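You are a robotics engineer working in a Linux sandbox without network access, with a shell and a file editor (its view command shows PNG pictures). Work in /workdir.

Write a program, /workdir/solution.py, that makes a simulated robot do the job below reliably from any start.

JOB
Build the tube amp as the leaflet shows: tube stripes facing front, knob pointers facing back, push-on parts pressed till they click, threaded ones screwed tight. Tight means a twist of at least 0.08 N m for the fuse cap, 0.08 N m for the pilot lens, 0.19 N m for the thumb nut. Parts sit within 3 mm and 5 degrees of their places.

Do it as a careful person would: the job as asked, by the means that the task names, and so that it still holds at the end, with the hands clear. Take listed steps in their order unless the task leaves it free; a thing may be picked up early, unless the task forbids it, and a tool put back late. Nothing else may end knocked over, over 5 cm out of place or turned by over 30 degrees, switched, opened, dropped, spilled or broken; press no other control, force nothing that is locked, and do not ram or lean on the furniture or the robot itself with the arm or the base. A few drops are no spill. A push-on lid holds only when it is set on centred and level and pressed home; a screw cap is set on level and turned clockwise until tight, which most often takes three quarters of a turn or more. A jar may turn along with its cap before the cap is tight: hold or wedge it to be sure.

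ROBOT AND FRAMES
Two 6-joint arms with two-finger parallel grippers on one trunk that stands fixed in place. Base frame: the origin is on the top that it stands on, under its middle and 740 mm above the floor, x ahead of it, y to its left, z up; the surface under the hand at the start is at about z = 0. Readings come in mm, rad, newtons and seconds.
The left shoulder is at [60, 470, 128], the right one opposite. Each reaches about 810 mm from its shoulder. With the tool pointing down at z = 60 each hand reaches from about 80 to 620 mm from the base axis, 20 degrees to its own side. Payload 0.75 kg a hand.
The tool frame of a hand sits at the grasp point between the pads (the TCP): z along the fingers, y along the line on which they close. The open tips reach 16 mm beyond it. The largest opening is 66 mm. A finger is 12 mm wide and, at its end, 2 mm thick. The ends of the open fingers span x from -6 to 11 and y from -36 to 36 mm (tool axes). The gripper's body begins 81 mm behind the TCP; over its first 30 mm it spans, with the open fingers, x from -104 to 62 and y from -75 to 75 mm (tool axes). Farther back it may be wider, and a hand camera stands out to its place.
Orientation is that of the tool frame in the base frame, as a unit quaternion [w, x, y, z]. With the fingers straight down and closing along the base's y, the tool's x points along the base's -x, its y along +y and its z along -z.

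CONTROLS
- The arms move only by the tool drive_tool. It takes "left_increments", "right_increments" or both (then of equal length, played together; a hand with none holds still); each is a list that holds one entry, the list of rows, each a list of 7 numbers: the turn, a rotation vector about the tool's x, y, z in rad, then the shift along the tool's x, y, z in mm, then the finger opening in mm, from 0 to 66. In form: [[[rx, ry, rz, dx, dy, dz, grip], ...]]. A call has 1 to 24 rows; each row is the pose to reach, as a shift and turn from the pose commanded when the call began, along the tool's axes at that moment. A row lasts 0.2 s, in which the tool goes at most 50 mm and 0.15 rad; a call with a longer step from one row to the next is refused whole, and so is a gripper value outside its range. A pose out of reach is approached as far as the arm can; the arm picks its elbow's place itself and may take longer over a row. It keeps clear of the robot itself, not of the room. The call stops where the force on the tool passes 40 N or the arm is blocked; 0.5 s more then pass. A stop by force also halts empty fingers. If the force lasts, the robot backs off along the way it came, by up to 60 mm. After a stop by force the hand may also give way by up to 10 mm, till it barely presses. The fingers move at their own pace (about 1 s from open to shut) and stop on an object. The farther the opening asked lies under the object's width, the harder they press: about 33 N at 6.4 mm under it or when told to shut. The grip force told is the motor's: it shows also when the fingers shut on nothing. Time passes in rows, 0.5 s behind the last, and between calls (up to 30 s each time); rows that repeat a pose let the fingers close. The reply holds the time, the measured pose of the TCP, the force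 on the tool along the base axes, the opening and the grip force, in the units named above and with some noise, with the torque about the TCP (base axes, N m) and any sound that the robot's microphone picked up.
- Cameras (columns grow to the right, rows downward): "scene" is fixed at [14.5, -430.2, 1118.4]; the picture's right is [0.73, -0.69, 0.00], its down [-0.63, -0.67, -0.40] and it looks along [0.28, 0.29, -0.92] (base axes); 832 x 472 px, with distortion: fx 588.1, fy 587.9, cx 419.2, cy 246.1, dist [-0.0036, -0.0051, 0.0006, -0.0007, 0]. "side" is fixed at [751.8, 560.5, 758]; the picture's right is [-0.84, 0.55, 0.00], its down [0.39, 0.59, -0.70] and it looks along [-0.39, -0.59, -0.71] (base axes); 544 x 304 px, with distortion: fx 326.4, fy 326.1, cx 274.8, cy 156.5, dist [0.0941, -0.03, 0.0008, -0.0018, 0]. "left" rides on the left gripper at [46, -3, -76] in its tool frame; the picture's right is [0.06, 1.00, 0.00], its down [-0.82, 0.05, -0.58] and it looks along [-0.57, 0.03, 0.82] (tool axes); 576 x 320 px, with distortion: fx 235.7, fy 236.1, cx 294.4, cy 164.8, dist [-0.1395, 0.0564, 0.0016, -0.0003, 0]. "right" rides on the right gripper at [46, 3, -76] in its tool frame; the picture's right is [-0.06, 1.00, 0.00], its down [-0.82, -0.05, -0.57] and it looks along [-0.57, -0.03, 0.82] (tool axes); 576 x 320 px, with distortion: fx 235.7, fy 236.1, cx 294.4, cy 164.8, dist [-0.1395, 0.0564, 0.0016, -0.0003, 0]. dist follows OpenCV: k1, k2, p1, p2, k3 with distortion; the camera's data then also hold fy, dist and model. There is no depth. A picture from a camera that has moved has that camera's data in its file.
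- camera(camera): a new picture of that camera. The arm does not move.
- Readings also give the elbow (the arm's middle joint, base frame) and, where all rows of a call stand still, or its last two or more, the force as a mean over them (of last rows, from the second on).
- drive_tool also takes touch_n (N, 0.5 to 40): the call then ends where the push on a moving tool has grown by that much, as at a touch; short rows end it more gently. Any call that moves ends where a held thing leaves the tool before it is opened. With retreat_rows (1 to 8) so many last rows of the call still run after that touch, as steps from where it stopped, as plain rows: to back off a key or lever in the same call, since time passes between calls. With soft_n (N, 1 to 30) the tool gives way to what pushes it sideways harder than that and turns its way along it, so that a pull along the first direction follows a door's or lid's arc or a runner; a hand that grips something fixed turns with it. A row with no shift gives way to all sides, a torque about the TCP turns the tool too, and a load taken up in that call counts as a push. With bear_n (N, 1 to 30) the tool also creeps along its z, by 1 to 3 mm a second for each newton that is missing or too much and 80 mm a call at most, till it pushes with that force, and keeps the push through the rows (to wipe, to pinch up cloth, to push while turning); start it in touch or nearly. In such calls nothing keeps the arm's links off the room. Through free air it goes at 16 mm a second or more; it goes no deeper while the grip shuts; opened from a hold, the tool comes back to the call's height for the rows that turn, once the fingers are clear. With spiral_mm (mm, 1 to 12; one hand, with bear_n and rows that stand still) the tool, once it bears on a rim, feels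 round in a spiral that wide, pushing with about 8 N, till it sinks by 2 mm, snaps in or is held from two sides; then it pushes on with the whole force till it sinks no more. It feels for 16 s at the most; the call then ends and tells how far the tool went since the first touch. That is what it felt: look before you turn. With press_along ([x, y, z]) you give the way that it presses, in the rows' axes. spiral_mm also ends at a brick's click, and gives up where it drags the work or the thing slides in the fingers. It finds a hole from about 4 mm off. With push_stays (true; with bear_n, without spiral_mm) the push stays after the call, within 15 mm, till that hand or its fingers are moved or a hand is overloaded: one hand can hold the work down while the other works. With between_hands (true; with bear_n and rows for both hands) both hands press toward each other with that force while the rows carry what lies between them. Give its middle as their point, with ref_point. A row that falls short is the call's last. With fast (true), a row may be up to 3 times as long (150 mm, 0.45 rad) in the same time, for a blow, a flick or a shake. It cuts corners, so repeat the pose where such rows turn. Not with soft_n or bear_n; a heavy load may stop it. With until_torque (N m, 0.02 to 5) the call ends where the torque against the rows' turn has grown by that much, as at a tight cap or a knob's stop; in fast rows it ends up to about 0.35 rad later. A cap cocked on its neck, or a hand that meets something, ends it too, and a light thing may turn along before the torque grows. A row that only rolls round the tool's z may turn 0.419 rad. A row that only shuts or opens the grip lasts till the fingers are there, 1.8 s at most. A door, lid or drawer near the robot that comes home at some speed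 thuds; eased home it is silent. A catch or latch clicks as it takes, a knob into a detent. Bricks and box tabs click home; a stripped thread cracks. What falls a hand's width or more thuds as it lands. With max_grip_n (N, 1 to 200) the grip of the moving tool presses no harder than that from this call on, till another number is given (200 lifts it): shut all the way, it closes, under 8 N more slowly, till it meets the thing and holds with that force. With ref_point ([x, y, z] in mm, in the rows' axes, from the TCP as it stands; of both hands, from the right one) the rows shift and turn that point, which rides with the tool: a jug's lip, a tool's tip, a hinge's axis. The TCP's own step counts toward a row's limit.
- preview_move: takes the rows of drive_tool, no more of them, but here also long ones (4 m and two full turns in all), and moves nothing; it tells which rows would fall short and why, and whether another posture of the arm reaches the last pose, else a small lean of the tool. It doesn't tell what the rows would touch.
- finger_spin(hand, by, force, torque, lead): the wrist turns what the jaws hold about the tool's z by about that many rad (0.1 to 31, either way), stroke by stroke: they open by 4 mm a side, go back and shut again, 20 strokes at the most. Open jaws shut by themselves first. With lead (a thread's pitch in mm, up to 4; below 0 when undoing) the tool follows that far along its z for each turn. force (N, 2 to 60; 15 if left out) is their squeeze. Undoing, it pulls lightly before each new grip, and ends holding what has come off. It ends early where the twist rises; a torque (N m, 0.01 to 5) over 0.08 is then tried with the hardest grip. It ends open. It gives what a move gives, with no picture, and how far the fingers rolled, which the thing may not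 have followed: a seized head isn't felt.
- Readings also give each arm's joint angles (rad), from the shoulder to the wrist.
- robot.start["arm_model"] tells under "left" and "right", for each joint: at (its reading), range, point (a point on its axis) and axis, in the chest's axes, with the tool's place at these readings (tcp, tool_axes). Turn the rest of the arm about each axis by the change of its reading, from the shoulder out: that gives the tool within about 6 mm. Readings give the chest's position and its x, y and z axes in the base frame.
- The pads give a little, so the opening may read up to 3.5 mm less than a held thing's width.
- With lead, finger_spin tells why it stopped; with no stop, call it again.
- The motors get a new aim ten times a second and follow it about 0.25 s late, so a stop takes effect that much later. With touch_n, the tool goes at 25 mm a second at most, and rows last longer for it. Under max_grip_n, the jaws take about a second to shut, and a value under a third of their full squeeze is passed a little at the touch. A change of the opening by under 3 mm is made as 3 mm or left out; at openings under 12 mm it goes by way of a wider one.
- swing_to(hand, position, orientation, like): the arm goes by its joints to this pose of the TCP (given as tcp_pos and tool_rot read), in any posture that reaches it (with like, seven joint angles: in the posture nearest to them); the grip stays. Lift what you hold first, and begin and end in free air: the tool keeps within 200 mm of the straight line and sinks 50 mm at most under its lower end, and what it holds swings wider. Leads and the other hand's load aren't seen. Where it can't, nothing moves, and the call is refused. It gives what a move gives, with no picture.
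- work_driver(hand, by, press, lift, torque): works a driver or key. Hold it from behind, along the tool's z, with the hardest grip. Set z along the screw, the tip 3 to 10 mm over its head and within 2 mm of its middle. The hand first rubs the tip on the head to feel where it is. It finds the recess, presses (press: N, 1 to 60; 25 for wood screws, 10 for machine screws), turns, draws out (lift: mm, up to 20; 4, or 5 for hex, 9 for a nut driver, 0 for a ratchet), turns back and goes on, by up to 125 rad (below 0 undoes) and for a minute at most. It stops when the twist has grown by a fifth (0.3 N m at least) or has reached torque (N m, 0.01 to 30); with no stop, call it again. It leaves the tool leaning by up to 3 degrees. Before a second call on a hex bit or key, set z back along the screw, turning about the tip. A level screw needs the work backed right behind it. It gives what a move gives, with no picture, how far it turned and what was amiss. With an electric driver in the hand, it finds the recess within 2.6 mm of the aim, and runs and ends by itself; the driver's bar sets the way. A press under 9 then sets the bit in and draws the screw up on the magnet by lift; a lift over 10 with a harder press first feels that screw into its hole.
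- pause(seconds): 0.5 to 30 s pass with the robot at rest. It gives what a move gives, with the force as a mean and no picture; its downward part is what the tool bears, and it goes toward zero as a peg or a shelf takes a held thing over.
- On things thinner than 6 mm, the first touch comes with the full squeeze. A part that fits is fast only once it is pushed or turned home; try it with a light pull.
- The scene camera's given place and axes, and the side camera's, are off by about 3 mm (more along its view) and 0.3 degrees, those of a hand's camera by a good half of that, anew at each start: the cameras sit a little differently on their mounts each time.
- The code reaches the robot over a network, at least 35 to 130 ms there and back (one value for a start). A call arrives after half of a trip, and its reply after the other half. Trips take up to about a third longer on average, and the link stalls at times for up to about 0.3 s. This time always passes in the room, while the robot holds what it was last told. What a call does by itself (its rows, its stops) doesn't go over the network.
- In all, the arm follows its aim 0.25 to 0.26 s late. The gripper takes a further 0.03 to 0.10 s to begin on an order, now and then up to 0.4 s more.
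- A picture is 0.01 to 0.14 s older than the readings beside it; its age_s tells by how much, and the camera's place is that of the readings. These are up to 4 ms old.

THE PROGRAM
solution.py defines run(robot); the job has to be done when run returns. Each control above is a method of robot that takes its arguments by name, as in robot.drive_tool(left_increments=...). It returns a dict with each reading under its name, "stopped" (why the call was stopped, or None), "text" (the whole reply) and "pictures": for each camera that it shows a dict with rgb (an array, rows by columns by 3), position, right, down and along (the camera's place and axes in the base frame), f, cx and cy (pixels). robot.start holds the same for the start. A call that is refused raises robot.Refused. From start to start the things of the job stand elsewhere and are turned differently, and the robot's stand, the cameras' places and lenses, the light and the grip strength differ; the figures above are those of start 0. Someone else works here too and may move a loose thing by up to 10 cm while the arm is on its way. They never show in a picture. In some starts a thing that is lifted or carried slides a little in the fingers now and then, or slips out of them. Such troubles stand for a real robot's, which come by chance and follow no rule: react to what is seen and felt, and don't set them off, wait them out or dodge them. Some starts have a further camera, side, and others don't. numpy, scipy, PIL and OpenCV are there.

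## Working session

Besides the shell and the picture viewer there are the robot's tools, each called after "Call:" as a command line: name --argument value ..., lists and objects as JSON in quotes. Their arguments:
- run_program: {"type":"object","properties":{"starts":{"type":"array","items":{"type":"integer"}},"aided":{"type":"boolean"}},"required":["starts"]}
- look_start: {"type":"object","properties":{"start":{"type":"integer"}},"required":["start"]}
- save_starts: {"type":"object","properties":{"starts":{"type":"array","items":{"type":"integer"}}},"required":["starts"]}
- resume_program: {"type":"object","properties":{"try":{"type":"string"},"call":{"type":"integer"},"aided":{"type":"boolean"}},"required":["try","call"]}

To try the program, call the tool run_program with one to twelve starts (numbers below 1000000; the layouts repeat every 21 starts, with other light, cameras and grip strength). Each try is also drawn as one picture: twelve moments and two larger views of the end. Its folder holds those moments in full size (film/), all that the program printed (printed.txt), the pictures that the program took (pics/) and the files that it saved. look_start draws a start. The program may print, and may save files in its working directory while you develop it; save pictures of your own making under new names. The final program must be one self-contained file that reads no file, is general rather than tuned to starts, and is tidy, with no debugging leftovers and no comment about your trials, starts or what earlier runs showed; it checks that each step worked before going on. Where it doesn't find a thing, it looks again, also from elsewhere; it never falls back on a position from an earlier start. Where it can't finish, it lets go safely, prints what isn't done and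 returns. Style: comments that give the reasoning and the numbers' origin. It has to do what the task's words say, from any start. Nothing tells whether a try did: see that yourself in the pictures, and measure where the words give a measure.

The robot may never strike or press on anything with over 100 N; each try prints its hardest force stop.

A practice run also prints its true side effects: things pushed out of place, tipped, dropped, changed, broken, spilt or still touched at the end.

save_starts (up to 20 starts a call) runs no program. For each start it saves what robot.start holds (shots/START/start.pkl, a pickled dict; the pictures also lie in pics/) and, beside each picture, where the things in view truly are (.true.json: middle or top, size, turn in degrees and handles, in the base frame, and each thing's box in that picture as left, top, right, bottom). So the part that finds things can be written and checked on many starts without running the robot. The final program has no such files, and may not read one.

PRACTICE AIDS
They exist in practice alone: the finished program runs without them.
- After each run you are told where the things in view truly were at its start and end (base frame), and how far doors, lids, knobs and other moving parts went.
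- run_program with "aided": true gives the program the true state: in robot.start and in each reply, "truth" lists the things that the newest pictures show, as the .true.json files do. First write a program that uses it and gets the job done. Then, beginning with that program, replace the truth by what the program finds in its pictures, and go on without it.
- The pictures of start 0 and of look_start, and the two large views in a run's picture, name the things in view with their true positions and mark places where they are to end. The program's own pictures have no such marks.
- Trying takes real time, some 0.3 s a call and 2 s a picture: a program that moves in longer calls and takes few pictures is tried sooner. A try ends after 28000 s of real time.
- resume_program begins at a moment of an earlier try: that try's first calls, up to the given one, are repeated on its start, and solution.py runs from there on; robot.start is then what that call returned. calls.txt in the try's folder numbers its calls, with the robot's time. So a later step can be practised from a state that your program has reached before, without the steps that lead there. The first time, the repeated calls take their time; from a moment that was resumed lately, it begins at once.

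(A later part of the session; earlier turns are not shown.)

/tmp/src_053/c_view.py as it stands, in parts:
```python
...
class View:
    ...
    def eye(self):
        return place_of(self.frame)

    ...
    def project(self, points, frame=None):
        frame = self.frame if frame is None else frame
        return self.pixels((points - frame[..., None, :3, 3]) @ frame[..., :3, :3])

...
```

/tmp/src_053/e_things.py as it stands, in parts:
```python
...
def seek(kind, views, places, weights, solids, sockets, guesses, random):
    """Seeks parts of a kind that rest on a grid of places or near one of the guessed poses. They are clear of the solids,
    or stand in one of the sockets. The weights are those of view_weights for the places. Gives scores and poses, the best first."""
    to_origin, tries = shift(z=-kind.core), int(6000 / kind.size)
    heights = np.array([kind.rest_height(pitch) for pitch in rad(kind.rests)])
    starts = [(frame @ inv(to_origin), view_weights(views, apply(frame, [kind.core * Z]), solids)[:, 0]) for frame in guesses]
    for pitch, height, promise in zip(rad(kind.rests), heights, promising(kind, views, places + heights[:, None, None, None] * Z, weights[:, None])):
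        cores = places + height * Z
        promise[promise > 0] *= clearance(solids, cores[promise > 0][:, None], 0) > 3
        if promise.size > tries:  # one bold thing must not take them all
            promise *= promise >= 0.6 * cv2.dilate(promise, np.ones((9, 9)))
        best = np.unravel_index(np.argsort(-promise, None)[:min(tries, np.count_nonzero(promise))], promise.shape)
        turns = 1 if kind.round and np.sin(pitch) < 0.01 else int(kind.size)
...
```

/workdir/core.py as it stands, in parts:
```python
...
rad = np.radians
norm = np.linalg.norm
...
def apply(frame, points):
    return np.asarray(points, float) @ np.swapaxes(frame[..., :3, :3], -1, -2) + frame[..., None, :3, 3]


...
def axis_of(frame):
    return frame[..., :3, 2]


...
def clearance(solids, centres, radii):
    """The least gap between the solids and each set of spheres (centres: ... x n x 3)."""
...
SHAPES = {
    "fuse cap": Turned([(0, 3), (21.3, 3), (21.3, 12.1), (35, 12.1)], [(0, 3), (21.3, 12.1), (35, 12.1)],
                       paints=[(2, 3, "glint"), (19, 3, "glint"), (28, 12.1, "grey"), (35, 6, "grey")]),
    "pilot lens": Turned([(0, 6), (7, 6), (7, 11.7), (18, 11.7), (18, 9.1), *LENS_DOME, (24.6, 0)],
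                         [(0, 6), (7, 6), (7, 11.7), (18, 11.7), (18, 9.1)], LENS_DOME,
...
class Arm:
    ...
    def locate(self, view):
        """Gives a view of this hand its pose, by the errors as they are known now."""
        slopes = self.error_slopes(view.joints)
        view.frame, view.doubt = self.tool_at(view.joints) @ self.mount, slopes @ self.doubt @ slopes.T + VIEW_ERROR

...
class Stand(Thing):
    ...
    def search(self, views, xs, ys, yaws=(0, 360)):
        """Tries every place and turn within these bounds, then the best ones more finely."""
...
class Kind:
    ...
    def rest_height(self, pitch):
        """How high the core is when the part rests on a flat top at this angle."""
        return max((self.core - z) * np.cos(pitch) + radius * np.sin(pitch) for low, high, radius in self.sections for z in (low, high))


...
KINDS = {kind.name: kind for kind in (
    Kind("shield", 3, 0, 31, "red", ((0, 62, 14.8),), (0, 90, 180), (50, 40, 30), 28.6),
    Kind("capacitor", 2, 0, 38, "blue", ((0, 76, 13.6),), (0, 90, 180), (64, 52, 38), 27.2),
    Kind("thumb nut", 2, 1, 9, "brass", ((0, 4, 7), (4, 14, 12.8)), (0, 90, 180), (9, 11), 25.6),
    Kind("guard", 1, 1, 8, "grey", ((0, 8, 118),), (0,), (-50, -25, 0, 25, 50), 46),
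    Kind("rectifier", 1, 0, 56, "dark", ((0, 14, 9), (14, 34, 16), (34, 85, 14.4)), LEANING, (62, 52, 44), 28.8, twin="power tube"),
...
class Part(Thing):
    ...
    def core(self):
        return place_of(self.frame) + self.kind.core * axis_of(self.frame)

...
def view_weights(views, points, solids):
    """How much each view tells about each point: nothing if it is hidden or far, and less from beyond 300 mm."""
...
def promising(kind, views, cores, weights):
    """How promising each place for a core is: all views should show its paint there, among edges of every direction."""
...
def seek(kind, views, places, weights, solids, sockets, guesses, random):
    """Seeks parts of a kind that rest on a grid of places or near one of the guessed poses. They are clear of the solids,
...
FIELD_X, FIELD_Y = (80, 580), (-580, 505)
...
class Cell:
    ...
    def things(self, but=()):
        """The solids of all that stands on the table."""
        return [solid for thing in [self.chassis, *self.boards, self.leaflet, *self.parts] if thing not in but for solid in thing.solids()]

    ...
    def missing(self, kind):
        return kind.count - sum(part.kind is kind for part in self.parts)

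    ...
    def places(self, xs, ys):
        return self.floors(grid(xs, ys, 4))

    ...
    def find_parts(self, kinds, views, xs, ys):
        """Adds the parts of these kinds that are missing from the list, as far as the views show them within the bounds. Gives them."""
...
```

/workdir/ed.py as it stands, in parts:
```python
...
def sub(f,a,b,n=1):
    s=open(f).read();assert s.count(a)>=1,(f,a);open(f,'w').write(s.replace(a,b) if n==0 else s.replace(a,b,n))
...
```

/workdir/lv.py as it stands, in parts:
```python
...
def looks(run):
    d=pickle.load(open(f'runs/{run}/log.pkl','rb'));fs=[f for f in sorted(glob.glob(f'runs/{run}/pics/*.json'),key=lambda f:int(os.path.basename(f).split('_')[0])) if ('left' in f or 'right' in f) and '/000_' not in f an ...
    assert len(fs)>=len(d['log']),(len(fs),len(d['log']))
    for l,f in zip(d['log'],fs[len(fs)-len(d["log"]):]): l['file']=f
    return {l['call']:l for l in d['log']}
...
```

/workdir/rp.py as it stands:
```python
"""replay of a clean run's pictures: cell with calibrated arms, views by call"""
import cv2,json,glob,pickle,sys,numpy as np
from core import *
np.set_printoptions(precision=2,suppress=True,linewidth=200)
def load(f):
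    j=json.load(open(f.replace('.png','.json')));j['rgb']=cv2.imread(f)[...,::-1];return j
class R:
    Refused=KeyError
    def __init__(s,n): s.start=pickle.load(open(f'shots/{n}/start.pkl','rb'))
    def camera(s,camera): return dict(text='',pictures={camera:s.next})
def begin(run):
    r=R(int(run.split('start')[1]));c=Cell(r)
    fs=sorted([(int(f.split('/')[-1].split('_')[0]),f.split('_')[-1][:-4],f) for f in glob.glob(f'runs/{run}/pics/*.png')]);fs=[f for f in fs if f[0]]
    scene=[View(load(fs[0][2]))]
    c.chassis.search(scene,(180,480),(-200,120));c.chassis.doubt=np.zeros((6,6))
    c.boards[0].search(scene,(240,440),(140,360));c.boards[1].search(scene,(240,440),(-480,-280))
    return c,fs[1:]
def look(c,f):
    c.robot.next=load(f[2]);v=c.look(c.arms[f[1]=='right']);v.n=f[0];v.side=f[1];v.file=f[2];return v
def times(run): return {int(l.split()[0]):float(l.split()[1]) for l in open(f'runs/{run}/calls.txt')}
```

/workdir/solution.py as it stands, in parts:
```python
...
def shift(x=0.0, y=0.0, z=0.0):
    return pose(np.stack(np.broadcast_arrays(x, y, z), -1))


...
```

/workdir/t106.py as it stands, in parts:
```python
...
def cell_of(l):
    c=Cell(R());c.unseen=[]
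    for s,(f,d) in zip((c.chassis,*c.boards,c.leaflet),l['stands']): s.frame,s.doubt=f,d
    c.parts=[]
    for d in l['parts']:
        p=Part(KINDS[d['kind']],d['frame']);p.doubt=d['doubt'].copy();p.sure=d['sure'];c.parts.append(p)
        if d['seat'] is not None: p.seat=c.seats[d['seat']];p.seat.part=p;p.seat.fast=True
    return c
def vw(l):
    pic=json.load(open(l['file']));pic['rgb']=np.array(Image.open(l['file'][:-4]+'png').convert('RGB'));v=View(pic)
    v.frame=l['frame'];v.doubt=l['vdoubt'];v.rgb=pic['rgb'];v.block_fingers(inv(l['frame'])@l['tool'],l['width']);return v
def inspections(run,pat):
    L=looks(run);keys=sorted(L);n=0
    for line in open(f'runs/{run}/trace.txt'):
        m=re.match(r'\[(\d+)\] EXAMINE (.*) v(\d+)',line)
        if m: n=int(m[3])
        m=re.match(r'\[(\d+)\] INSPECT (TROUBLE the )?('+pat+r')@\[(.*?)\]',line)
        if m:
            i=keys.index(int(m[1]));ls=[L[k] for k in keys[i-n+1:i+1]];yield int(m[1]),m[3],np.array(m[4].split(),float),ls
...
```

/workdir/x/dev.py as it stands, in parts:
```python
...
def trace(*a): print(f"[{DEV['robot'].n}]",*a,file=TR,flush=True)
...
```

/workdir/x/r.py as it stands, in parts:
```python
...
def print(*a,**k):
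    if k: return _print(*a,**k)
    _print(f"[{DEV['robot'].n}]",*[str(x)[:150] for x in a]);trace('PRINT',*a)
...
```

View /tmp/a.png

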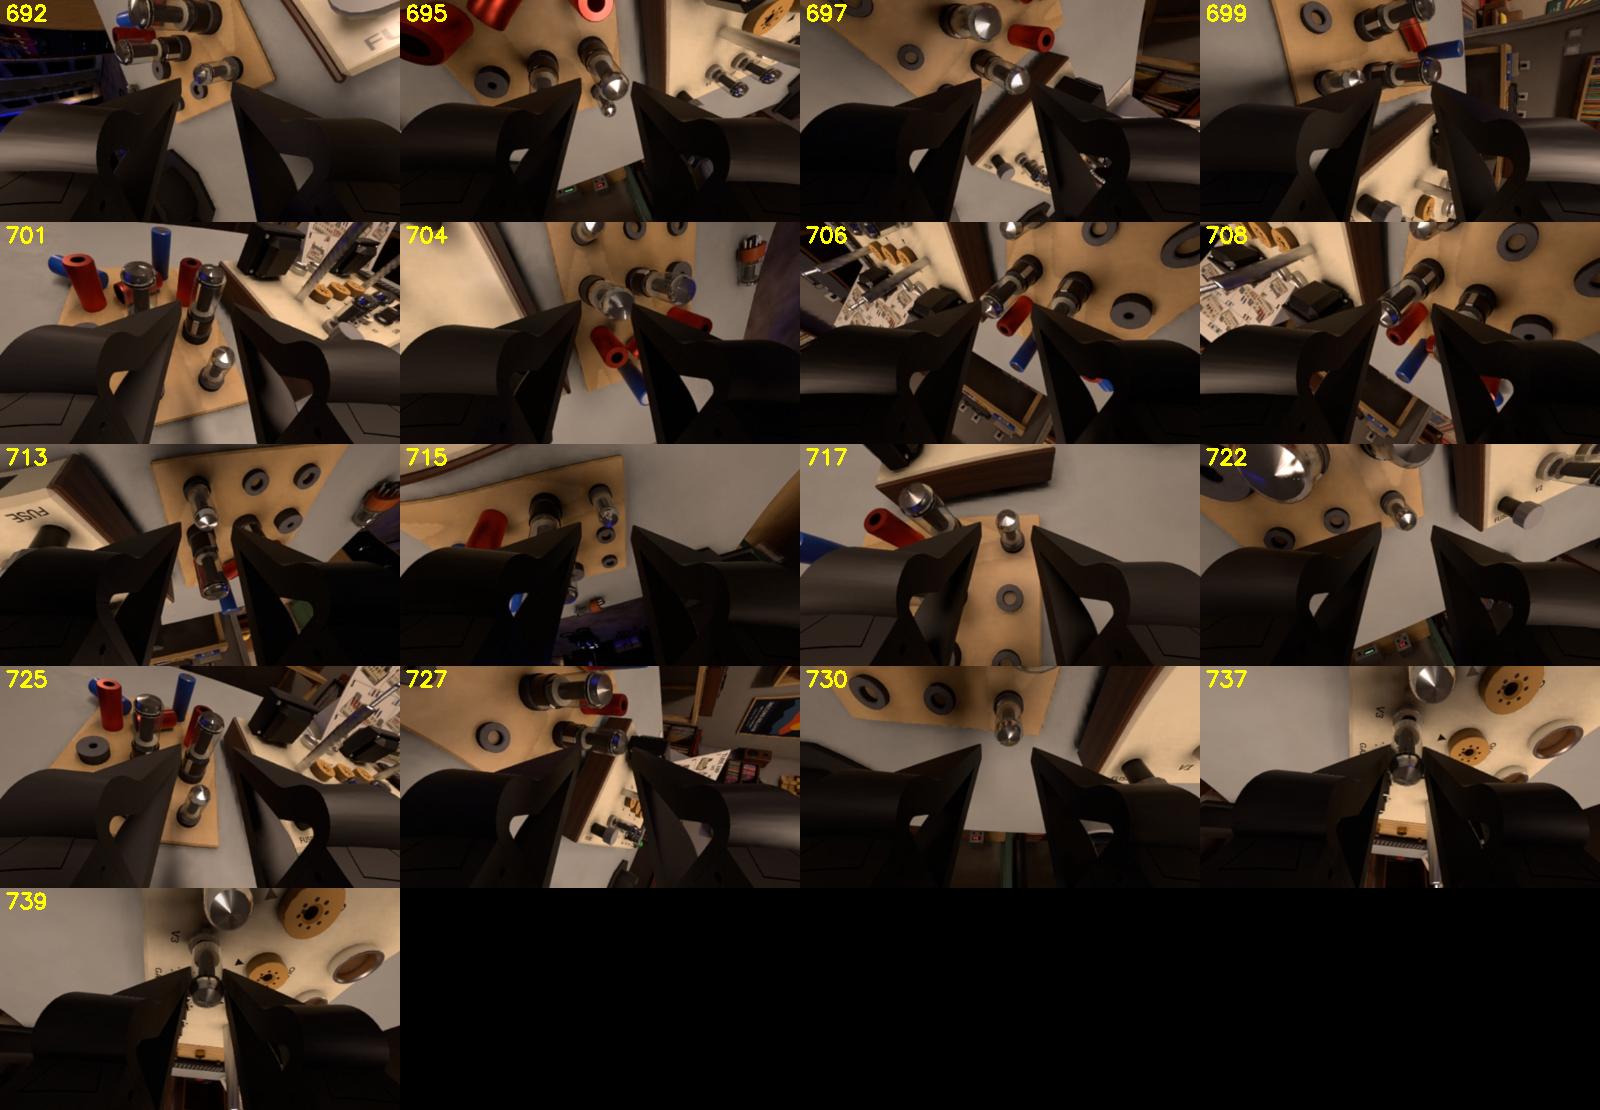

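```bash
cd /workdir && cat > t145.py <<'EOF'
from rp import *
import time
c,fs=begin('053_start256')
V=[look(c,f) for f in fs if f[0]<130 and f[1]!='scene']
for v in V: c.arms[v.side=='right'].locate(v)
c.leaflet.search([v for v in V if v.eye[1]<-150],(460,580),(-480,-340),(-16,17))
c.find_parts(list(KINDS.values())[:4],V,FIELD_X,FIELD_Y)
kind=KINDS['rectifier'];places=c.places(FIELD_X,FIELD_Y);W=view_weights(V,places+15*Z,c.things());solids=c.furniture+c.things()
near=norm(places-[306,463,0],axis=-1)<35
print('weights',[(v.n,round(w[near].max(),2)) for v,w in zip(V,W) if w[near].max()>0])
heights=np.array([kind.rest_height(p) for p in rad(kind.rests)])
for p,h,pr in zip(kind.rests,heights,promising(kind,V,places+heights[:,None,None,None]*Z,W[:,None])):
    cores=places+h*Z;pr[pr>0]*=clearance(solids,cores[pr>0][:,None],0)>3;pr*=pr>=0.6*cv2.dilate(pr,np.ones((9,9)))
    m=pr[near].max();print(p,round(h),'best near',m,places[near][pr[near].argmax()],'rank',(pr>m).sum(),'max',pr.max(),'peaks above',((pr>m)&(pr>=cv2.dilate(pr,np.ones((5,5))))).sum())
pl=c.places((266,346),(423,503))
print([(round(s,2),apply(f,[kind.core*Z])[0].round(),axis_of(f)) for s,f in seek(kind,V,pl,view_weights(V,pl+15*Z,c.things()),solids,[],[],c.random)[:3]])
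ims=[]
for v in V:
    if v.n in(43,45,52,64,69):
        i=cv2.imread(v.file);u=v.project(np.array([[306,463,15.]]))[0];cv2.circle(i,tuple(int(x) for x in u[:2]),45,(0,255,255));ims.append(i)
ims+=[0*ims[0]]
cv2.imwrite('/tmp/a.png',np.vstack([np.hstack(ims[i:i+3]) for i in (0,3)]))
EOF
python3 t145.py; grep -n "def paint_maps" -A22 src/c_view.py
```

```text
weights [(43, np.float64(0.91)), (45, np.float64(0.67)), (49, np.float64(0.68)), (52, np.float64(1.0)), (64, np.float64(0.79)), (69, np.float64(1.0))]
0 56 best near 0.37840911657648113 [300. 480.   0.] rank 432 max 0.6567746969107306 peaks above 39
70 29 best near 0.4457177727338857 [300. 468.   0.] rank 306 max 0.704442825309721 peaks above 43
90 16 best near 0.46924036676257624 [296. 472.   0.] rank 111 max 0.6987758853498683 peaks above 23
110 23 best near 0.49079742247321184 [300. 468.   0.] rank 245 max 0.7062494063035738 peaks above 38
[(np.float64(0.42), array([316., 465.,  15.]), array([ 0.96,  0.27, -0.01])), (np.float64(0.31), array([315., 473.,  14.]), array([ 0.89,  0.45, -0.02])), (np.float64(0.3), array([319., 466.,  24.]), array([0.92, 0.22, 0.33]))]
9:def paint_maps(rgb):
10-    """Which of the paints each pixel may be, a bit for each. Ratios of colours don't change with the light: the grey table has
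11-    about 0.1 for log red/green and -0.13 for log blue/green in every camera, the boards' wood 0.33 and -0.43."""
12-    red, green, blue = np.moveaxis(cv2.GaussianBlur(np.log(rgb + 12), (0, 0), 0.8), -1, 0)
13-    warm, cold = red - green, blue - green
14-    grey, dark = (warm < 0.45) & (np.abs(cold + 0.1) < 0.21), (warm < 0.6) & (cold < 0.1) & (green < np.log(65))
15-    glint = cv2.dilate(np.abs(cv2.Laplacian(blue, -1)), np.ones((3, 3))) > 0.1
16-    # Bare metal mirrors the table, a board or a lamp. A blue end in the shade has lost its colour and is just dull.
17-    mirror = (cold < -0.03) & (green > np.log(27)) | (green > np.log(200))
18-    dome = (warm < -0.15) & (cold < -0.2)
19-    masks = [warm > 0.7, cold > 0.2, dome, (warm > 0.48) & (cold < -0.3),
20-             (np.abs(warm - 0.27) < 0.37) & (cold < -0.6), grey, dark, glint, mirror, ~mirror, ~dome]
21-    return sum(mask.astype(np.int16) << bit for bit, mask in enumerate(masks))
22-
23-
24-def ring(x, y, z, radius, polarity=0, count=28):
25-    """Edge points of a level circle. An edge point is a row of position, tangent and polarity:
26-    +1 where the picture gets lighter outward, -1 where darker, 0 where that depends on the light."""
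27-    a = np.linspace(0, 2 * np.pi, count, endpoint=False)
28-    c, s, zero = np.cos(a), np.sin(a), np.zeros(count)
29-    return np.c_[x + radius * c, y + radius * s, z + zero, -s, c, zero, polarity + zero]
30-
31-
```

View /tmp/a.png

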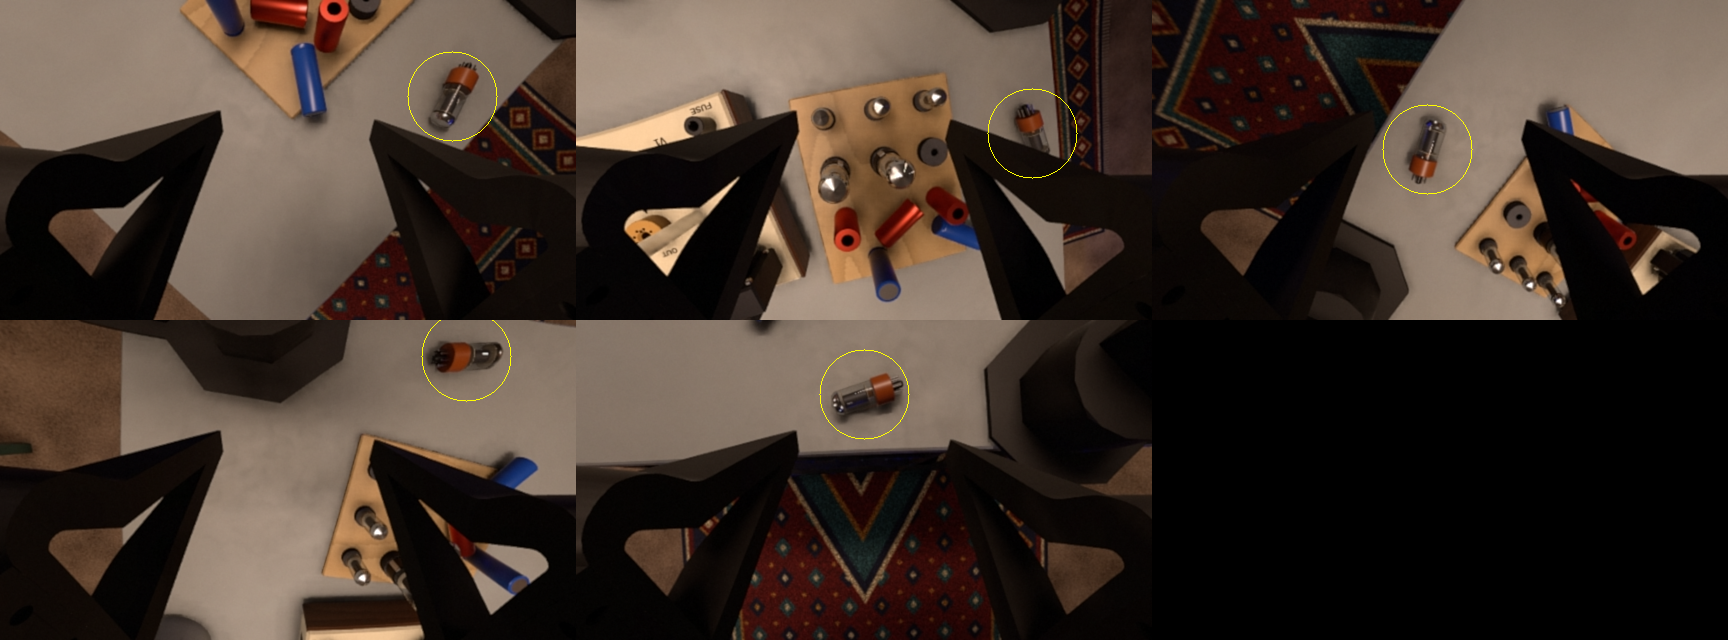

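```bash
cd /workdir && cat > t146.py <<'EOF'
from rp import *
import time,core,inspect as I
c,fs=begin('053_start256')
V=[look(c,f) for f in fs if f[0]<130 and f[1]!='scene']
for v in V: c.arms[v.side=='right'].locate(v)
c.leaflet.search([v for v in V if v.eye[1]<-150],(460,580),(-480,-340),(-16,17))
src=I.getsource(core.seek)
for n in sys.argv[1:]:
    exec(src.replace('6000',n),core.__dict__)
    for rep in range(2):
        c.parts=[];t=time.time();c.find_parts(KINDS.values(),V,FIELD_X,FIELD_Y)
        print(n,round(time.time()-t),[(p.kind.name[:4],p.core.round().astype(int).tolist()) for p in c.parts if p.kind.name in('rectifier','power tube','pilot lens','fuse cap')],flush=True)
EOF
python3 t146.py 6000 18000 & python3 t146.py 12000 24000 > /tmp/o2; wait; cat /tmp/o2
```

```text
6000 47 [('rect', [287, 186, 67]), ('powe', [291, 247, 70]), ('powe', [327, -454, 87]), ('pilo', [393, -410, 21]), ('fuse', [349, -445, 33])]
6000 47 [('rect', [287, 185, 68]), ('powe', [290, 249, 68]), ('pilo', [394, -410, 24]), ('fuse', [418, -326, 31])]
18000 96 [('rect', [317, 466, 15]), ('powe', [288, 186, 69]), ('powe', [292, 247, 68]), ('pilo', [394, -410, 20]), ('fuse', [370, -442, 35])]
18000 96 [('rect', [317, 465, 16]), ('powe', [289, 186, 71]), ('powe', [292, 248, 66]), ('pilo', [394, -411, 20]), ('fuse', [475, -300, 8])]
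12000 77 [('rect', [288, 186, 66]), ('powe', [291, 247, 70]), ('powe', [340, -451, 84]), ('pilo', [394, -410, 19]), ('fuse', [475, -299, 8])]
12000 69 [('rect', [288, 186, 66]), ('powe', [291, 247, 69]), ('powe', [328, -447, 86]), ('pilo', [393, -411, 22]), ('fuse', [475, -300, 9])]
24000 124 [('rect', [317, 465, 15]), ('powe', [289, 186, 71]), ('powe', [291, 247, 68]), ('pilo', [394, -411, 18]), ('fuse', [474, -299, 10])]
24000 121 [('rect', [317, 465, 16]), ('powe', [288, 186, 70]), ('powe', [293, 249, 68]), ('pilo', [421, -381, 12]), ('fuse', [474, -299, 11])]
```

```bash
cd /workdir && cat > t147.py <<'EOF'
from t106 import *
import time,core,inspect as I
src=I.getsource(core.seek)
for run in sys.argv[1:]:
    L=looks(run);T=open(f'runs/{run}/trace.txt').read()
    n=int(re.search(r'\[(\d+)\] FIND_PARTS',T)[1]);keys=[k for k in sorted(L) if k<=n];nxt=min(k for k in L if k>n)
    true=[(m[1],np.array(m[2].split(),float)) for m in re.finditer(r'INSPECT (?!TROUBLE)([a-z ]+)@\[(.*?)\]',T)]
    c=cell_of(L[nxt]);V=[]
    for a,d in zip(c.arms,L[nxt]['arms']): a.errors,a.doubt=d['errors'],d['doubt']
    for k in keys:
        v=vw(L[k]);v.joints=L[k]['joints'];c.arms[L[k]['side']=='right'].locate(v);V.append(v)
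    exec(src.replace('6000','20000'),core.__dict__)
    def bad(): return [(p.kind.name,p.core.round().astype(int).tolist()) for p in c.parts if not any(k==p.kind.name and norm(q-p.core)<16 for k,q in true)],[k.name for k in KINDS.values() if c.missing(k)]
    old=bad();c.parts=[];t=time.time();c.find_parts(KINDS.values(),V,FIELD_X,FIELD_Y)
    print(run,round(time.time()-t),'old',old,'new',bad(),flush=True)
EOF
python3 t147.py 051_start245 051_start246 051_start247 051_start248 & python3 t147.py 051_start249 051_start250 051_start260 044_start219 > /tmp/o2; wait; cat /tmp/o2
```

```text
051_start245 128 old ([], []) new ([], [])
051_start246 112 old ([], []) new ([], [])
051_start247 100 old ([], []) new ([], [])
051_start248 118 old ([], []) new ([], [])
051_start249 126 old ([], []) new ([], [])
051_start250 113 old ([('knob', [253, -320, 20])], []) new ([('knob', [253, -321, 20])], [])
051_start260 113 old ([('pilot lens', [385, -408, 16]), ('fuse cap', [496, -315, 16])], []) new ([('pilot lens', [385, -410, 17]), ('fuse cap', [494, -315, 14])], [])
044_start219 118 old ([('shield', [434, 158, 23]), ('shield', [375, 318, 22]), ('shield', [359, 192, 22]), ('capacitor', [431, 265, 22]), ('capacitor', [437, 336, 23]), ('guard', [337, -462, 29]), ('rectifier', [294, 306, 65]), ('power tube', [299, 182, 70]), ('power tube', [297, 244, 70]), ('small tube', [230, 303, 58]), ('small tube', [236, 179, 56]), ('small tube', [233, 240, 56]), ('knob', [362, -334, 19])], []) new ([('shield', [376, 319, 24]), ('shield', [435, 158, 25]), ('shield', [359, 192, 24]), ('capacitor', [432, 265, 24]), ('capacitor', [437, 333, 23]), ('guard', [337, -461, 29]), ('rectifier', [295, 307, 67]), ('power tube', [299, 182, 70]), ('power tube', [298, 245, 71]), ('small tube', [230, 303, 58]), ('small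 tube', [235, 179, 57]), ('small tube', [233, 242, 57]), ('knob', [362, -333, 20])], [])
```

```bash
cd /workdir && grep -n "6000\|20000" src/*.py; diff -rq src /tmp/src_053; cat > /tmp/e.py <<'EOF'
import sys; sys.path.insert(0,'/workdir')
from ed import sub
s=open('src/e_things.py').read()
if 'int(6000 / kind.size)' in s:
    sub('src/e_things.py','''    to_origin, tries = shift(z=-kind.core), int(6000 / kind.size)
''','''    to_origin, tries = shift(z=-kind.core), int(20000 / kind.size)  # a larger part is tried in more turns, so at fewer places
''')
EOF
python3 /tmp/e.py && python3 build.py && diff -r src /tmp/src_053; python3 -c "import ast;ast.parse(open('solution.py').read())"; grep -c "open(\|pickle" solution.py; rm -rf /tmp/src_054; cp -r src /tmp/src_054; cp solution.py /tmp/solution_054.py; ls runs | tail -3; df -h /workdir | tail -1
```

```text
src/e_things.py:312:    to_origin, tries = shift(z=-kind.core), int(6000 / kind.size)
2468 lines
diff -r src/e_things.py /tmp/src_053/e_things.py
312c312
<     to_origin, tries = shift(z=-kind.core), int(20000 / kind.size)  # a larger part is tried in more turns, so at fewer places
---
>     to_origin, tries = shift(z=-kind.core), int(6000 / kind.size)
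0
053_start256
053_start257
053_start286
/dev/vda        252G  9.6G   72G  12% /
```

Call:
run_program --starts '[258,259,281,261,262,263,264,266]' --aided false

```text
start 258: the program ran to its end; ended at 3169 s after 1406 calls; force stops 1, the hardest at 40 N; side effects: none; picture: runs/055_start258/film.png
truly, at the start (base frame, mm): amp chassis middle [325.0, -75.0, 90.0], turned -90.0 degrees; tube guard middle [340.0, -455.0, 24.0], turned 0.0 degrees; small tube middle [244.0, 307.0, 38.0], turned -90.0 degrees; tube shield middle [416.0, 342.0, 23.0], turned 180.0 degrees; small tube middle [244.0, 245.0, 38.0], turned -90.0 degrees; tube shield middle [390.0, 125.0, 15.0], turned -90.0 degrees; small tube middle [244.0, 183.0, 38.0], turned -90.0 degrees; tube shield middle [421.0, 212.0, 23.0], turned 82.0 degrees; power tube middle [308.0, 245.0, 56.0], turned -65.0 degrees; power tube middle [308.0, 183.0, 56.0], turned -125.0 degrees; rectifier tube middle [308.0, 307.0, 52.0], turned -75.0 degrees; filter capacitor middle [470.0, 169.0, 22.0], turned 29.0 degrees; filter capacitor middle [455.0, 270.0, 22.0], turned 17.0 degrees; amp knob middle [245.0, -327.0, 17.0], turned -140.0 degrees; amp knob middle [305.0, -327.0, 17.0], turned -60.0 degrees; amp knob middle [365.0, -327.0, 17.0], turned -20.0 degrees
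truly, at the end (base frame, mm): amp chassis middle [325.0, -75.0, 90.0], turned -90.0 degrees; tube guard middle [326.0, -75.0, 164.0], turned -90.0 degrees; small tube middle [265.0, 29.0, 86.0], turned 178.0 degrees; tube shield middle [265.0, 29.0, 87.0], turned -162.0 degrees; small tube middle [265.0, -16.0, 86.0], turned 129.0 degrees; tube shield middle [265.0, -63.0, 87.0], turned 116.0 degrees; small tube middle [265.0, -63.0, 86.0], turned 139.0 degrees; tube shield middle [265.0, -17.0, 87.0], turned -159.0 degrees; power tube middle [325.0, -75.0, 103.0], turned -92.0 degrees; power tube middle [325.0, -17.0, 103.0], turned -92.0 degrees; rectifier tube middle [325.0, -133.0, 99.0], turned -91.0 degrees; filter capacitor middle [399.0, -104.0, 94.0], turned -94.0 degrees; filter capacitor middle [399.0, -46.0, 94.0], turned 95.0 degrees; amp knob middle [253.0, -109.0, 68.0], turned -89.0 degrees; amp knob middle [253.0, -187.0, 68.0], turned -92.0 degrees; amp knob middle [253.0, -148.0, 68.0], turned -89.0 degrees
Trouble: the knob has not gone home.
The amp is built.

start 259: the program ran to its end; ended at 3257 s after 1467 calls; force stops 1, the hardest at 40 N; side effects: none; picture: runs/055_start259/film.png
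truly, at the start (base frame, mm): amp chassis middle [341.0, -55.0, 90.0], turned 179.0 degrees; tube guard middle [340.0, -455.0, 24.0], turned 0.0 degrees; small tube middle [230.0, 309.0, 38.0], turned -90.0 degrees; tube shield middle [424.0, 266.0, 23.0], turned -159.0 degrees; small tube middle [229.0, 247.0, 38.0], turned -90.0 degrees; tube shield middle [376.0, 227.0, 23.0], turned 26.0 degrees; small tube middle [229.0, 185.0, 38.0], turned -90.0 degrees; tube shield middle [368.0, 163.0, 23.0], turned 45.0 degrees; power tube middle [293.0, 246.0, 56.0], turned -65.0 degrees; power tube middle [293.0, 184.0, 56.0], turned -125.0 degrees; rectifier tube middle [294.0, 308.0, 52.0], turned -75.0 degrees; filter capacitor middle [437.0, 170.0, 22.0], turned 64.0 degrees; filter capacitor middle [421.0, 214.0, 46.0], turned -90.0 degrees; amp knob middle [258.0, -329.0, 17.0], turned -21.0 degrees; amp knob middle [305.0, -327.0, 17.0], turned -60.0 degrees; amp knob middle [365.0, -327.0, 17.0], turned -20.0 degrees
truly, at the end (base frame, mm): amp chassis middle [340.0, -55.0, 90.0], turned 179.0 degrees; tube guard middle [341.0, -54.0, 164.0], turned 179.0 degrees; small tube middle [446.0, 3.0, 86.0], turned 139.0 degrees; tube shield middle [400.0, 4.0, 87.0], turned -6.0 degrees; small tube middle [354.0, 5.0, 86.0], turned 150.0 degrees; tube shield middle [446.0, 3.0, 87.0], turned 73.0 degrees; small tube middle [400.0, 4.0, 86.0], turned -158.0 degrees; tube shield middle [354.0, 5.0, 87.0], turned 126.0 degrees; power tube middle [398.0, -56.0, 103.0], turned 178.0 degrees; power tube middle [340.0, -55.0, 103.0], turned 178.0 degrees; rectifier tube middle [282.0, -54.0, 99.0], turned -180.0 degrees; filter capacitor middle [368.0, -129.0,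 94.0], turned 128.0 degrees; filter capacitor middle [310.0, -128.0, 94.0], turned 9.0 degrees; amp knob middle [230.0, 19.0, 68.0], turned 178.0 degrees; amp knob middle [269.0, 19.0, 68.0], turned 178.0 degrees; amp knob middle [308.0, 18.0, 68.0], turned 178.0 degrees
Trouble: the knob faces the wrong way.
The amp is built.

start 281: the program ran to its end; ended at 3072 s after 1263 calls; force stops 2, the hardest at 51 N; side effects: none; picture: runs/055_start281/film.png
truly, at the start (base frame, mm): amp chassis middle [307.0, -80.0, 90.0], turned -84.0 degrees; tube guard middle [351.0, -466.0, 24.0], turned 2.0 degrees; small tube middle [244.0, 307.0, 38.0], turned -90.0 degrees; tube shield middle [440.0, 323.0, 23.0], turned -79.0 degrees; small tube middle [244.0, 245.0, 38.0], turned -90.0 degrees; tube shield middle [379.0, 288.0, 23.0], turned -47.0 degrees; small tube middle [244.0, 183.0, 38.0], turned -90.0 degrees; tube shield middle [426.0, 161.0, 23.0], turned 75.0 degrees; power tube middle [308.0, 245.0, 56.0], turned -65.0 degrees; power tube middle [308.0, 183.0, 56.0], turned -125.0 degrees; rectifier tube middle [308.0, 307.0, 52.0], turned -75.0 degrees; filter capacitor middle [494.0, 151.0, 14.0], turned 9.0 degrees; filter capacitor middle [457.0, 236.0, 22.0], turned -95.0 degrees; amp knob middle [251.0, -342.0, 17.0], turned -138.0 degrees; amp knob middle [311.0, -339.0, 17.0], turned -58.0 degrees; amp knob middle [371.0, -337.0, 17.0], turned -18.0 degrees
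truly, at the end (base frame, mm): amp chassis middle [306.0, -80.0, 90.0], turned -84.0 degrees; tube guard middle [307.0, -81.0, 164.0], turned -85.0 degrees; small tube middle [245.0, -74.0, 86.0], turned 146.0 degrees; tube shield middle [241.0, -29.0, 87.0], turned 143.0 degrees; small tube middle [236.0, 17.0, 86.0], turned -77.0 degrees; tube shield middle [236.0, 17.0, 87.0], turned -154.0 degrees; small tube middle [241.0, -29.0, 86.0], turned 136.0 degrees; tube shield middle [245.0, -74.0, 87.0], turned -180.0 degrees; power tube middle [301.0, -23.0, 103.0], turned -83.0 degrees; power tube middle [306.0, -80.0, 103.0], turned -85.0 degrees; rectifier tube middle [312.0, -138.0, 99.0], turned -84.0 degrees; filter capacitor middle [383.0, -102.0, 94.0], turned 107.0 degrees; filter capacitor middle [377.0, -44.0, 94.0], turned 56.0 degrees; amp knob middle [242.0, -160.0, 68.0], turned -83.0 degrees; amp knob middle [238.0, -121.0, 68.0], turned -85.0 degrees; amp knob middle [246.0, -199.0, 68.0], turned -85.0 degrees
Trouble: the left arm can't go straight there.
The amp is built.

start 261: the program ran to its end; ended at 3743 s after 1531 calls; force stops 0; side effects: none; picture: runs/055_start261/film.png
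truly, at the start (base frame, mm): amp chassis middle [320.0, -44.0, 90.0], turned -169.0 degrees; tube guard middle [340.0, -455.0, 24.0], turned 0.0 degrees; small tube middle [231.0, 309.0, 38.0], turned -87.0 degrees; tube shield middle [376.0, 325.0, 23.0], turned 129.0 degrees; small tube middle [234.0, 247.0, 38.0], turned -87.0 degrees; tube shield middle [359.0, 199.0, 23.0], turned 9.0 degrees; small tube middle [237.0, 185.0, 38.0], turned -87.0 degrees; tube shield middle [436.0, 165.0, 23.0], turned -96.0 degrees; power tube middle [298.0, 250.0, 56.0], turned -62.0 degrees; power tube middle [301.0, 188.0, 56.0], turned -122.0 degrees; rectifier tube middle [294.0, 312.0, 52.0], turned -72.0 degrees; filter capacitor middle [438.0, 341.0, 22.0], turned 146.0 degrees; filter capacitor middle [429.0, 272.0, 22.0], turned 82.0 degrees; amp knob middle [250.0, -318.0, 17.0], turned -69.0 degrees; amp knob middle [305.0, -327.0, 17.0], turned -60.0 degrees; amp knob middle [365.0, -327.0, 17.0], turned -20.0 degrees
truly, at the end (base frame, mm): amp chassis middle [320.0, -44.0, 90.0], turned -169.0 degrees; tube guard middle [321.0, -44.0, 164.0], turned -169.0 degrees; small tube middle [365.0, 27.0, 86.0], turned -162.0 degrees; tube shield middle [365.0, 26.0, 87.0], turned 88.0 degrees; small tube middle [320.0, 18.0, 86.0], turned 16.0 degrees; tube shield middle [320.0, 18.0, 87.0], turned 126.0 degrees; small tube middle [410.0, 35.0, 86.0], turned 174.0 degrees; tube shield middle [410.0, 35.0, 87.0], turned 118.0 degrees; power tube middle [377.0, -32.0, 103.0], turned -169.0 degrees; power tube middle [320.0, -44.0, 103.0], turned -170.0 degrees; rectifier tube middle [263.0, -55.0, 99.0], turned -167.0 degrees; filter capacitor middle [362.0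, -111.0, 94.0], turned 114.0 degrees; filter capacitor middle [306.0, -122.0, 94.0], turned 44.0 degrees; amp knob middle [234.0, 13.0, 68.0], turned -169.0 degrees; amp knob middle [196.0, 5.0, 68.0], turned -168.0 degrees; amp knob middle [272.0, 20.0, 68.0], turned -169.0 degrees
Trouble: a knob is not where it seemed to be.
Trouble: the rectifier faces the wrong way.
Trouble: the right arm was stopped: stopped in row 4 (right hand): the held thing left the tool; the commanded pose is now the measured one.
Trouble: the thumb nut does not show under the hand.
Trouble: the fingers find no room at the thumb nut.
Trouble: the fingers find no room at the thumb nut.
Trouble: the fingers find no room at the thumb nut.
Trouble: the fingers find no room at the thumb nut.
Trouble: the fingers find no room at the thumb nut.
Trouble: the fingers find no room at the thumb nut.
Trouble: the fingers find no room at the thumb nut.
Trouble: the right arm finds no place to look from.
Trouble: the fingers find no room at the thumb nut.
Trouble: the right arm finds no place to look from.
Stopped: the thumb nut can't be fitted.
Not done: thumb nut

start 262: the program ran to its end; ended at 3031 s after 1375 calls; force stops 1, the hardest at 40 N; side effects: none; picture: runs/055_start262/film.png
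truly, at the start (base frame, mm): amp chassis middle [295.0, -51.0, 90.0], turned 9.0 degrees; tube guard middle [340.0, -455.0, 24.0], turned 0.0 degrees; small tube middle [244.0, 307.0, 38.0], turned -90.0 degrees; tube shield middle [372.0, 307.0, 39.0], turned -90.0 degrees; small tube middle [244.0, 245.0, 38.0], turned -90.0 degrees; tube shield middle [481.0, 441.0, 15.0], turned 72.0 degrees; small tube middle [244.0, 183.0, 38.0], turned -90.0 degrees; tube shield middle [418.0, 157.0, 23.0], turned 164.0 degrees; power tube middle [308.0, 245.0, 56.0], turned -65.0 degrees; power tube middle [308.0, 183.0, 56.0], turned -125.0 degrees; rectifier tube middle [308.0, 307.0, 52.0], turned -75.0 degrees; filter capacitor middle [355.0, 236.0, 22.0], turned 166.0 degrees; filter capacitor middle [522.0, 114.0, 14.0], turned 145.0 degrees; amp knob middle [229.0, -311.0, 17.0], turned 32.0 degrees; amp knob middle [305.0, -327.0, 17.0], turned -60.0 degrees; amp knob middle [365.0, -327.0, 17.0], turned -20.0 degrees
truly, at the end (base frame, mm): amp chassis middle [295.0, -51.0, 90.0], turned 9.0 degrees; tube guard middle [294.0, -52.0, 164.0], turned -171.0 degrees; small tube middle [292.0, -112.0, 86.0], turned -170.0 degrees; tube shield middle [247.0, -119.0, 87.0], turned -58.0 degrees; small tube middle [201.0, -126.0, 86.0], turned -100.0 degrees; tube shield middle [292.0, -112.0, 87.0], turned 91.0 degrees; small tube middle [247.0, -119.0, 86.0], turned 68.0 degrees; tube shield middle [201.0, -126.0, 87.0], turned 172.0 degrees; power tube middle [238.0, -59.0, 103.0], turned 8.0 degrees; power tube middle [295.0, -51.0, 103.0], turned 8.0 degrees; rectifier tube middle [352.0, -42.0, 99.0], turned 8.0 degrees; filter capacitor middle [313.0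, 27.0, 94.0], turned 76.0 degrees; filter capacitor middle [255.0, 18.0, 94.0], turned 166.0 degrees; amp knob middle [339.0, -117.0, 68.0], turned 6.0 degrees; amp knob middle [378.0, -111.0, 68.0], turned 8.0 degrees; amp knob middle [417.0, -105.0, 68.0], turned 8.0 degrees
Trouble: the knob faces the wrong way.
Trouble: the power tube faces the wrong way.
The amp is built.

start 263: the program did not end by itself; ended at 311 s after 125 calls; force stops 0; side effects: none; picture: runs/055_start263/film.png
truly, at the start (base frame, mm): amp chassis middle [313.0, -23.0, 90.0], turned -179.0 degrees; tube guard middle [341.0, -462.0, 24.0], turned 2.0 degrees; small tube middle [240.0, 314.0, 38.0], turned -92.0 degrees; tube shield middle [452.0, 339.0, 23.0], turned -82.0 degrees; small tube middle [237.0, 252.0, 38.0], turned -92.0 degrees; tube shield middle [395.0, 337.0, 23.0], turned 166.0 degrees; small tube middle [235.0, 191.0, 38.0], turned -92.0 degrees; tube shield middle [382.0, 236.0, 23.0], turned 91.0 degrees; power tube middle [301.0, 250.0, 56.0], turned -67.0 degrees; power tube middle [299.0, 188.0, 56.0], turned -127.0 degrees; rectifier tube middle [304.0, 312.0, 52.0], turned -77.0 degrees; filter capacitor middle [442.0, 165.0, 22.0], turned 81.0 degrees; filter capacitor middle [441.0, 255.0, 22.0], turned 150.0 degrees; amp knob middle [241.0, -337.0, 17.0], turned -138.0 degrees; amp knob middle [301.0, -335.0, 17.0], turned -58.0 degrees; amp knob middle [361.0, -333.0, 17.0], turned -18.0 degrees
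truly, at the end (base frame, mm): amp chassis middle [313.0, -23.0, 90.0], turned -179.0 degrees; tube guard middle [341.0, -462.0, 24.0], turned 2.0 degrees; small tube middle [240.0, 314.0, 38.0], turned -92.0 degrees; tube shield middle [452.0, 339.0, 23.0], turned -82.0 degrees; small tube middle [237.0, 252.0, 38.0], turned -92.0 degrees; tube shield middle [395.0, 337.0, 23.0], turned 166.0 degrees; small tube middle [235.0, 191.0, 38.0], turned -92.0 degrees; tube shield middle [382.0, 236.0, 23.0], turned 91.0 degrees; power tube middle [301.0, 250.0, 56.0], turned -67.0 degrees; power tube middle [299.0, 188.0, 56.0], turned -127.0 degrees; rectifier tube middle [304.0, 312.0, 52.0], turned -77.0 degrees; filter capacitor middle [442.0, 165.0, 22.0], turned 81.0 degrees; filter capacitor middle [441.0, 255.0, 22.0], turned 150.0 degrees; amp knob middle [241.0, -337.0, 17.0], turned -138.0 degrees; amp knob middle [301.0, -335.0, 17.0], turned -58.0 degrees; amp knob middle [361.0, -333.0, 17.0], turned -18.0 degrees

start 264: the program ran to its end; ended at 3138 s after 1557 calls; force stops 0; side effects: none; picture: runs/055_start264/film.png
truly, at the start (base frame, mm): amp chassis middle [355.0, -6.0, 90.0], turned 6.0 degrees; tube guard middle [346.0, -469.0, 24.0], turned 5.0 degrees; small tube middle [231.0, 308.0, 38.0], turned -87.0 degrees; tube shield middle [408.0, 285.0, 23.0], turned -143.0 degrees; small tube middle [234.0, 246.0, 38.0], turned -87.0 degrees; tube shield middle [353.0, 303.0, 23.0], turned -32.0 degrees; small tube middle [237.0, 184.0, 38.0], turned -87.0 degrees; tube shield middle [364.0, 190.0, 39.0], turned -87.0 degrees; power tube middle [298.0, 249.0, 56.0], turned -62.0 degrees; power tube middle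 [301.0, 187.0, 56.0], turned -122.0 degrees; rectifier tube middle [295.0, 311.0, 52.0], turned -72.0 degrees; filter capacitor middle [413.0, 351.0, 22.0], turned -105.0 degrees; filter capacitor middle [433.0, 186.0, 22.0], turned -91.0 degrees; amp knob middle [254.0, -344.0, 17.0], turned -167.0 degrees; amp knob middle [301.0, -344.0, 17.0], turned -55.0 degrees; amp knob middle [361.0, -339.0, 17.0], turned -15.0 degrees
truly, at the end (base frame, mm): amp chassis middle [355.0, -7.0, 90.0], turned 6.0 degrees; tube guard middle [355.0, -7.0, 164.0], turned 6.0 degrees; small tube middle [304.0, -72.0, 86.0], turned 168.0 degrees; tube shield middle [304.0, -72.0, 87.0], turned -103.0 degrees; small tube middle [258.0, -77.0, 86.0], turned -93.0 degrees; tube shield middle [349.0, -67.0, 87.0], turned -61.0 degrees; small tube middle [349.0, -68.0, 86.0], turned 143.0 degrees; tube shield middle [258.0, -77.0, 87.0], turned 10.0 degrees; power tube middle [355.0, -7.0, 103.0], turned 4.0 degrees; power tube middle [298.0, -12.0, 103.0], turned 5.0 degrees; rectifier tube middle [413.0, -1.0, 99.0], turned 5.0 degrees; filter capacitor middle [377.0, 70.0, 94.0], turned 86.0 degrees; filter capacitor middle [319.0, 64.0, 94.0], turned 55.0 degrees; amp knob middle [396.0, -75.0, 68.0], turned 9.0 degrees; amp knob middle [474.0, -67.0, 68.0], turned 8.0 degrees; amp knob middle [435.0, -71.0, 68.0], turned 6.0 degrees
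Trouble: a knob is not where it seemed to be.
Trouble: the shield does not go into its place.
The amp is built.

start 266: the program ran to its end; ended at 3149 s after 1405 calls; force stops 0; side effects: none; picture: runs/055_start266/film.png
truly, at the start (base frame, mm): amp chassis middle [356.0, -45.0, 90.0], turned -178.0 degrees; tube guard middle [340.0, -455.0, 24.0], turned 0.0 degrees; small tube middle [248.0, 308.0, 38.0], turned -97.0 degrees; tube shield middle [375.0, 292.0, 39.0], turned -97.0 degrees; small tube middle [241.0, 246.0, 38.0], turned -97.0 degrees; tube shield middle [368.0, 231.0, 39.0], turned -97.0 degrees; small tube middle [233.0, 185.0, 38.0], turned -97.0 degrees; tube shield middle [421.0, 150.0, 23.0], turned -7.0 degrees; power tube middle [304.0, 238.0, 56.0], turned -72.0 degrees; power tube middle [296.0, 177.0, 56.0], turned -132.0 degrees; rectifier tube middle [312.0, 300.0, 52.0], turned -82.0 degrees; filter capacitor middle [445.0, 285.0, 22.0], turned 124.0 degrees; filter capacitor middle [445.0, 204.0, 22.0], turned -179.0 degrees; amp knob middle [245.0, -327.0, 17.0], turned -140.0 degrees; amp knob middle [305.0, -327.0, 17.0], turned -60.0 degrees; amp knob middle [365.0, -327.0, 17.0], turned -20.0 degrees
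truly, at the end (base frame, mm): amp chassis middle [356.0, -45.0, 90.0], turned -178.0 degrees; tube guard middle [356.0, -46.0, 164.0], turned 2.0 degrees; small tube middle [412.0, 17.0, 86.0], turned 170.0 degrees; tube shield middle [412.0, 17.0, 87.0], turned -14.0 degrees; small tube middle [458.0, 19.0, 86.0], turned -161.0 degrees; tube shield middle [458.0, 19.0, 87.0], turned -77.0 degrees; small tube middle [366.0, 16.0, 86.0], turned 130.0 degrees; tube shield middle [366.0, 16.0, 87.0], turned -160.0 degrees; power tube middle [414.0, -43.0, 103.0], turned -178.0 degrees; power tube middle [356.0, -45.0, 103.0], turned -179.0 degrees; rectifier tube middle [298.0, -47.0, 99.0], turned -179.0 degrees; filter capacitor middle [329.0, -120.0, 94.0], turned 83.0 degrees; filter capacitor middle [387.0, -118.0, 94.0], turned 108.0 degrees; amp knob middle [241.0, 24.0, 68.0], turned -179.0 degrees; amp knob middle [319.0, 26.0, 68.0], turned 179.0 degrees; amp knob middle [280.0, 25.0, 68.0], turned -178.0 degrees
The amp is built.
```

```bash
cd /workdir && python3 - <<'EOF'
import cv2,glob,numpy as np
fs=sorted(glob.glob('runs/055_start261/pics/*.png'),key=lambda f:int(f.split('/')[-1].split('_')[0]))
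n=lambda f:int(f.split('/')[-1].split('_')[0])
print(' '.join(f"{n(f)}{f.split('_')[-1][0]}" for f in fs[-95:]))
sc=[f for f in fs if 'scene' in f]
ims=[]
for f in fs[-60::4][:15]+[sc[-1]]:
    c=cv2.resize(cv2.imread(f),(400,222));cv2.putText(c,str(n(f)),(5,20),0,.7,(0,255,255),2);ims.append(c)
cv2.imwrite('/tmp/a.png',np.vstack([np.hstack(ims[i:i+4]) for i in (0,4,8,12)]))
EOF
```

```text
1090r 1097r 1099r 1116r 1126r 1139r 1149r 1159r 1169r 1181r 1191r 1201r 1211r 1224r 1234r 1245r 1255r 1265r 1275r 1286r 1296r 1307r 1319r 1329r 1337r 1340r 1343r 1346r 1355s 1357r 1359r 1361r 1363r 1366r 1369r 1372r 1374r 1376r 1378r 1386r 1388r 1405r 1415r 1419s 1422r 1424r 1426r 1429r 1431r 1435r 1437r 1439r 1448r 1450r 1459r 1462r 1467r 1469r 1472s 1477r 1481r 1486r 1490r 1493s 1498r 1503r 1505r 1509r 1513s 1517r 1519r 1521r 1525s 1530r 1535r 1540r 1542r 1546s 1550r 1555r 1561r 1564r 1568s 1570r 1572r 1575r 1578r 1581s 1584r 1586r 1589r 1592s 1595r 1598r 1601s
```

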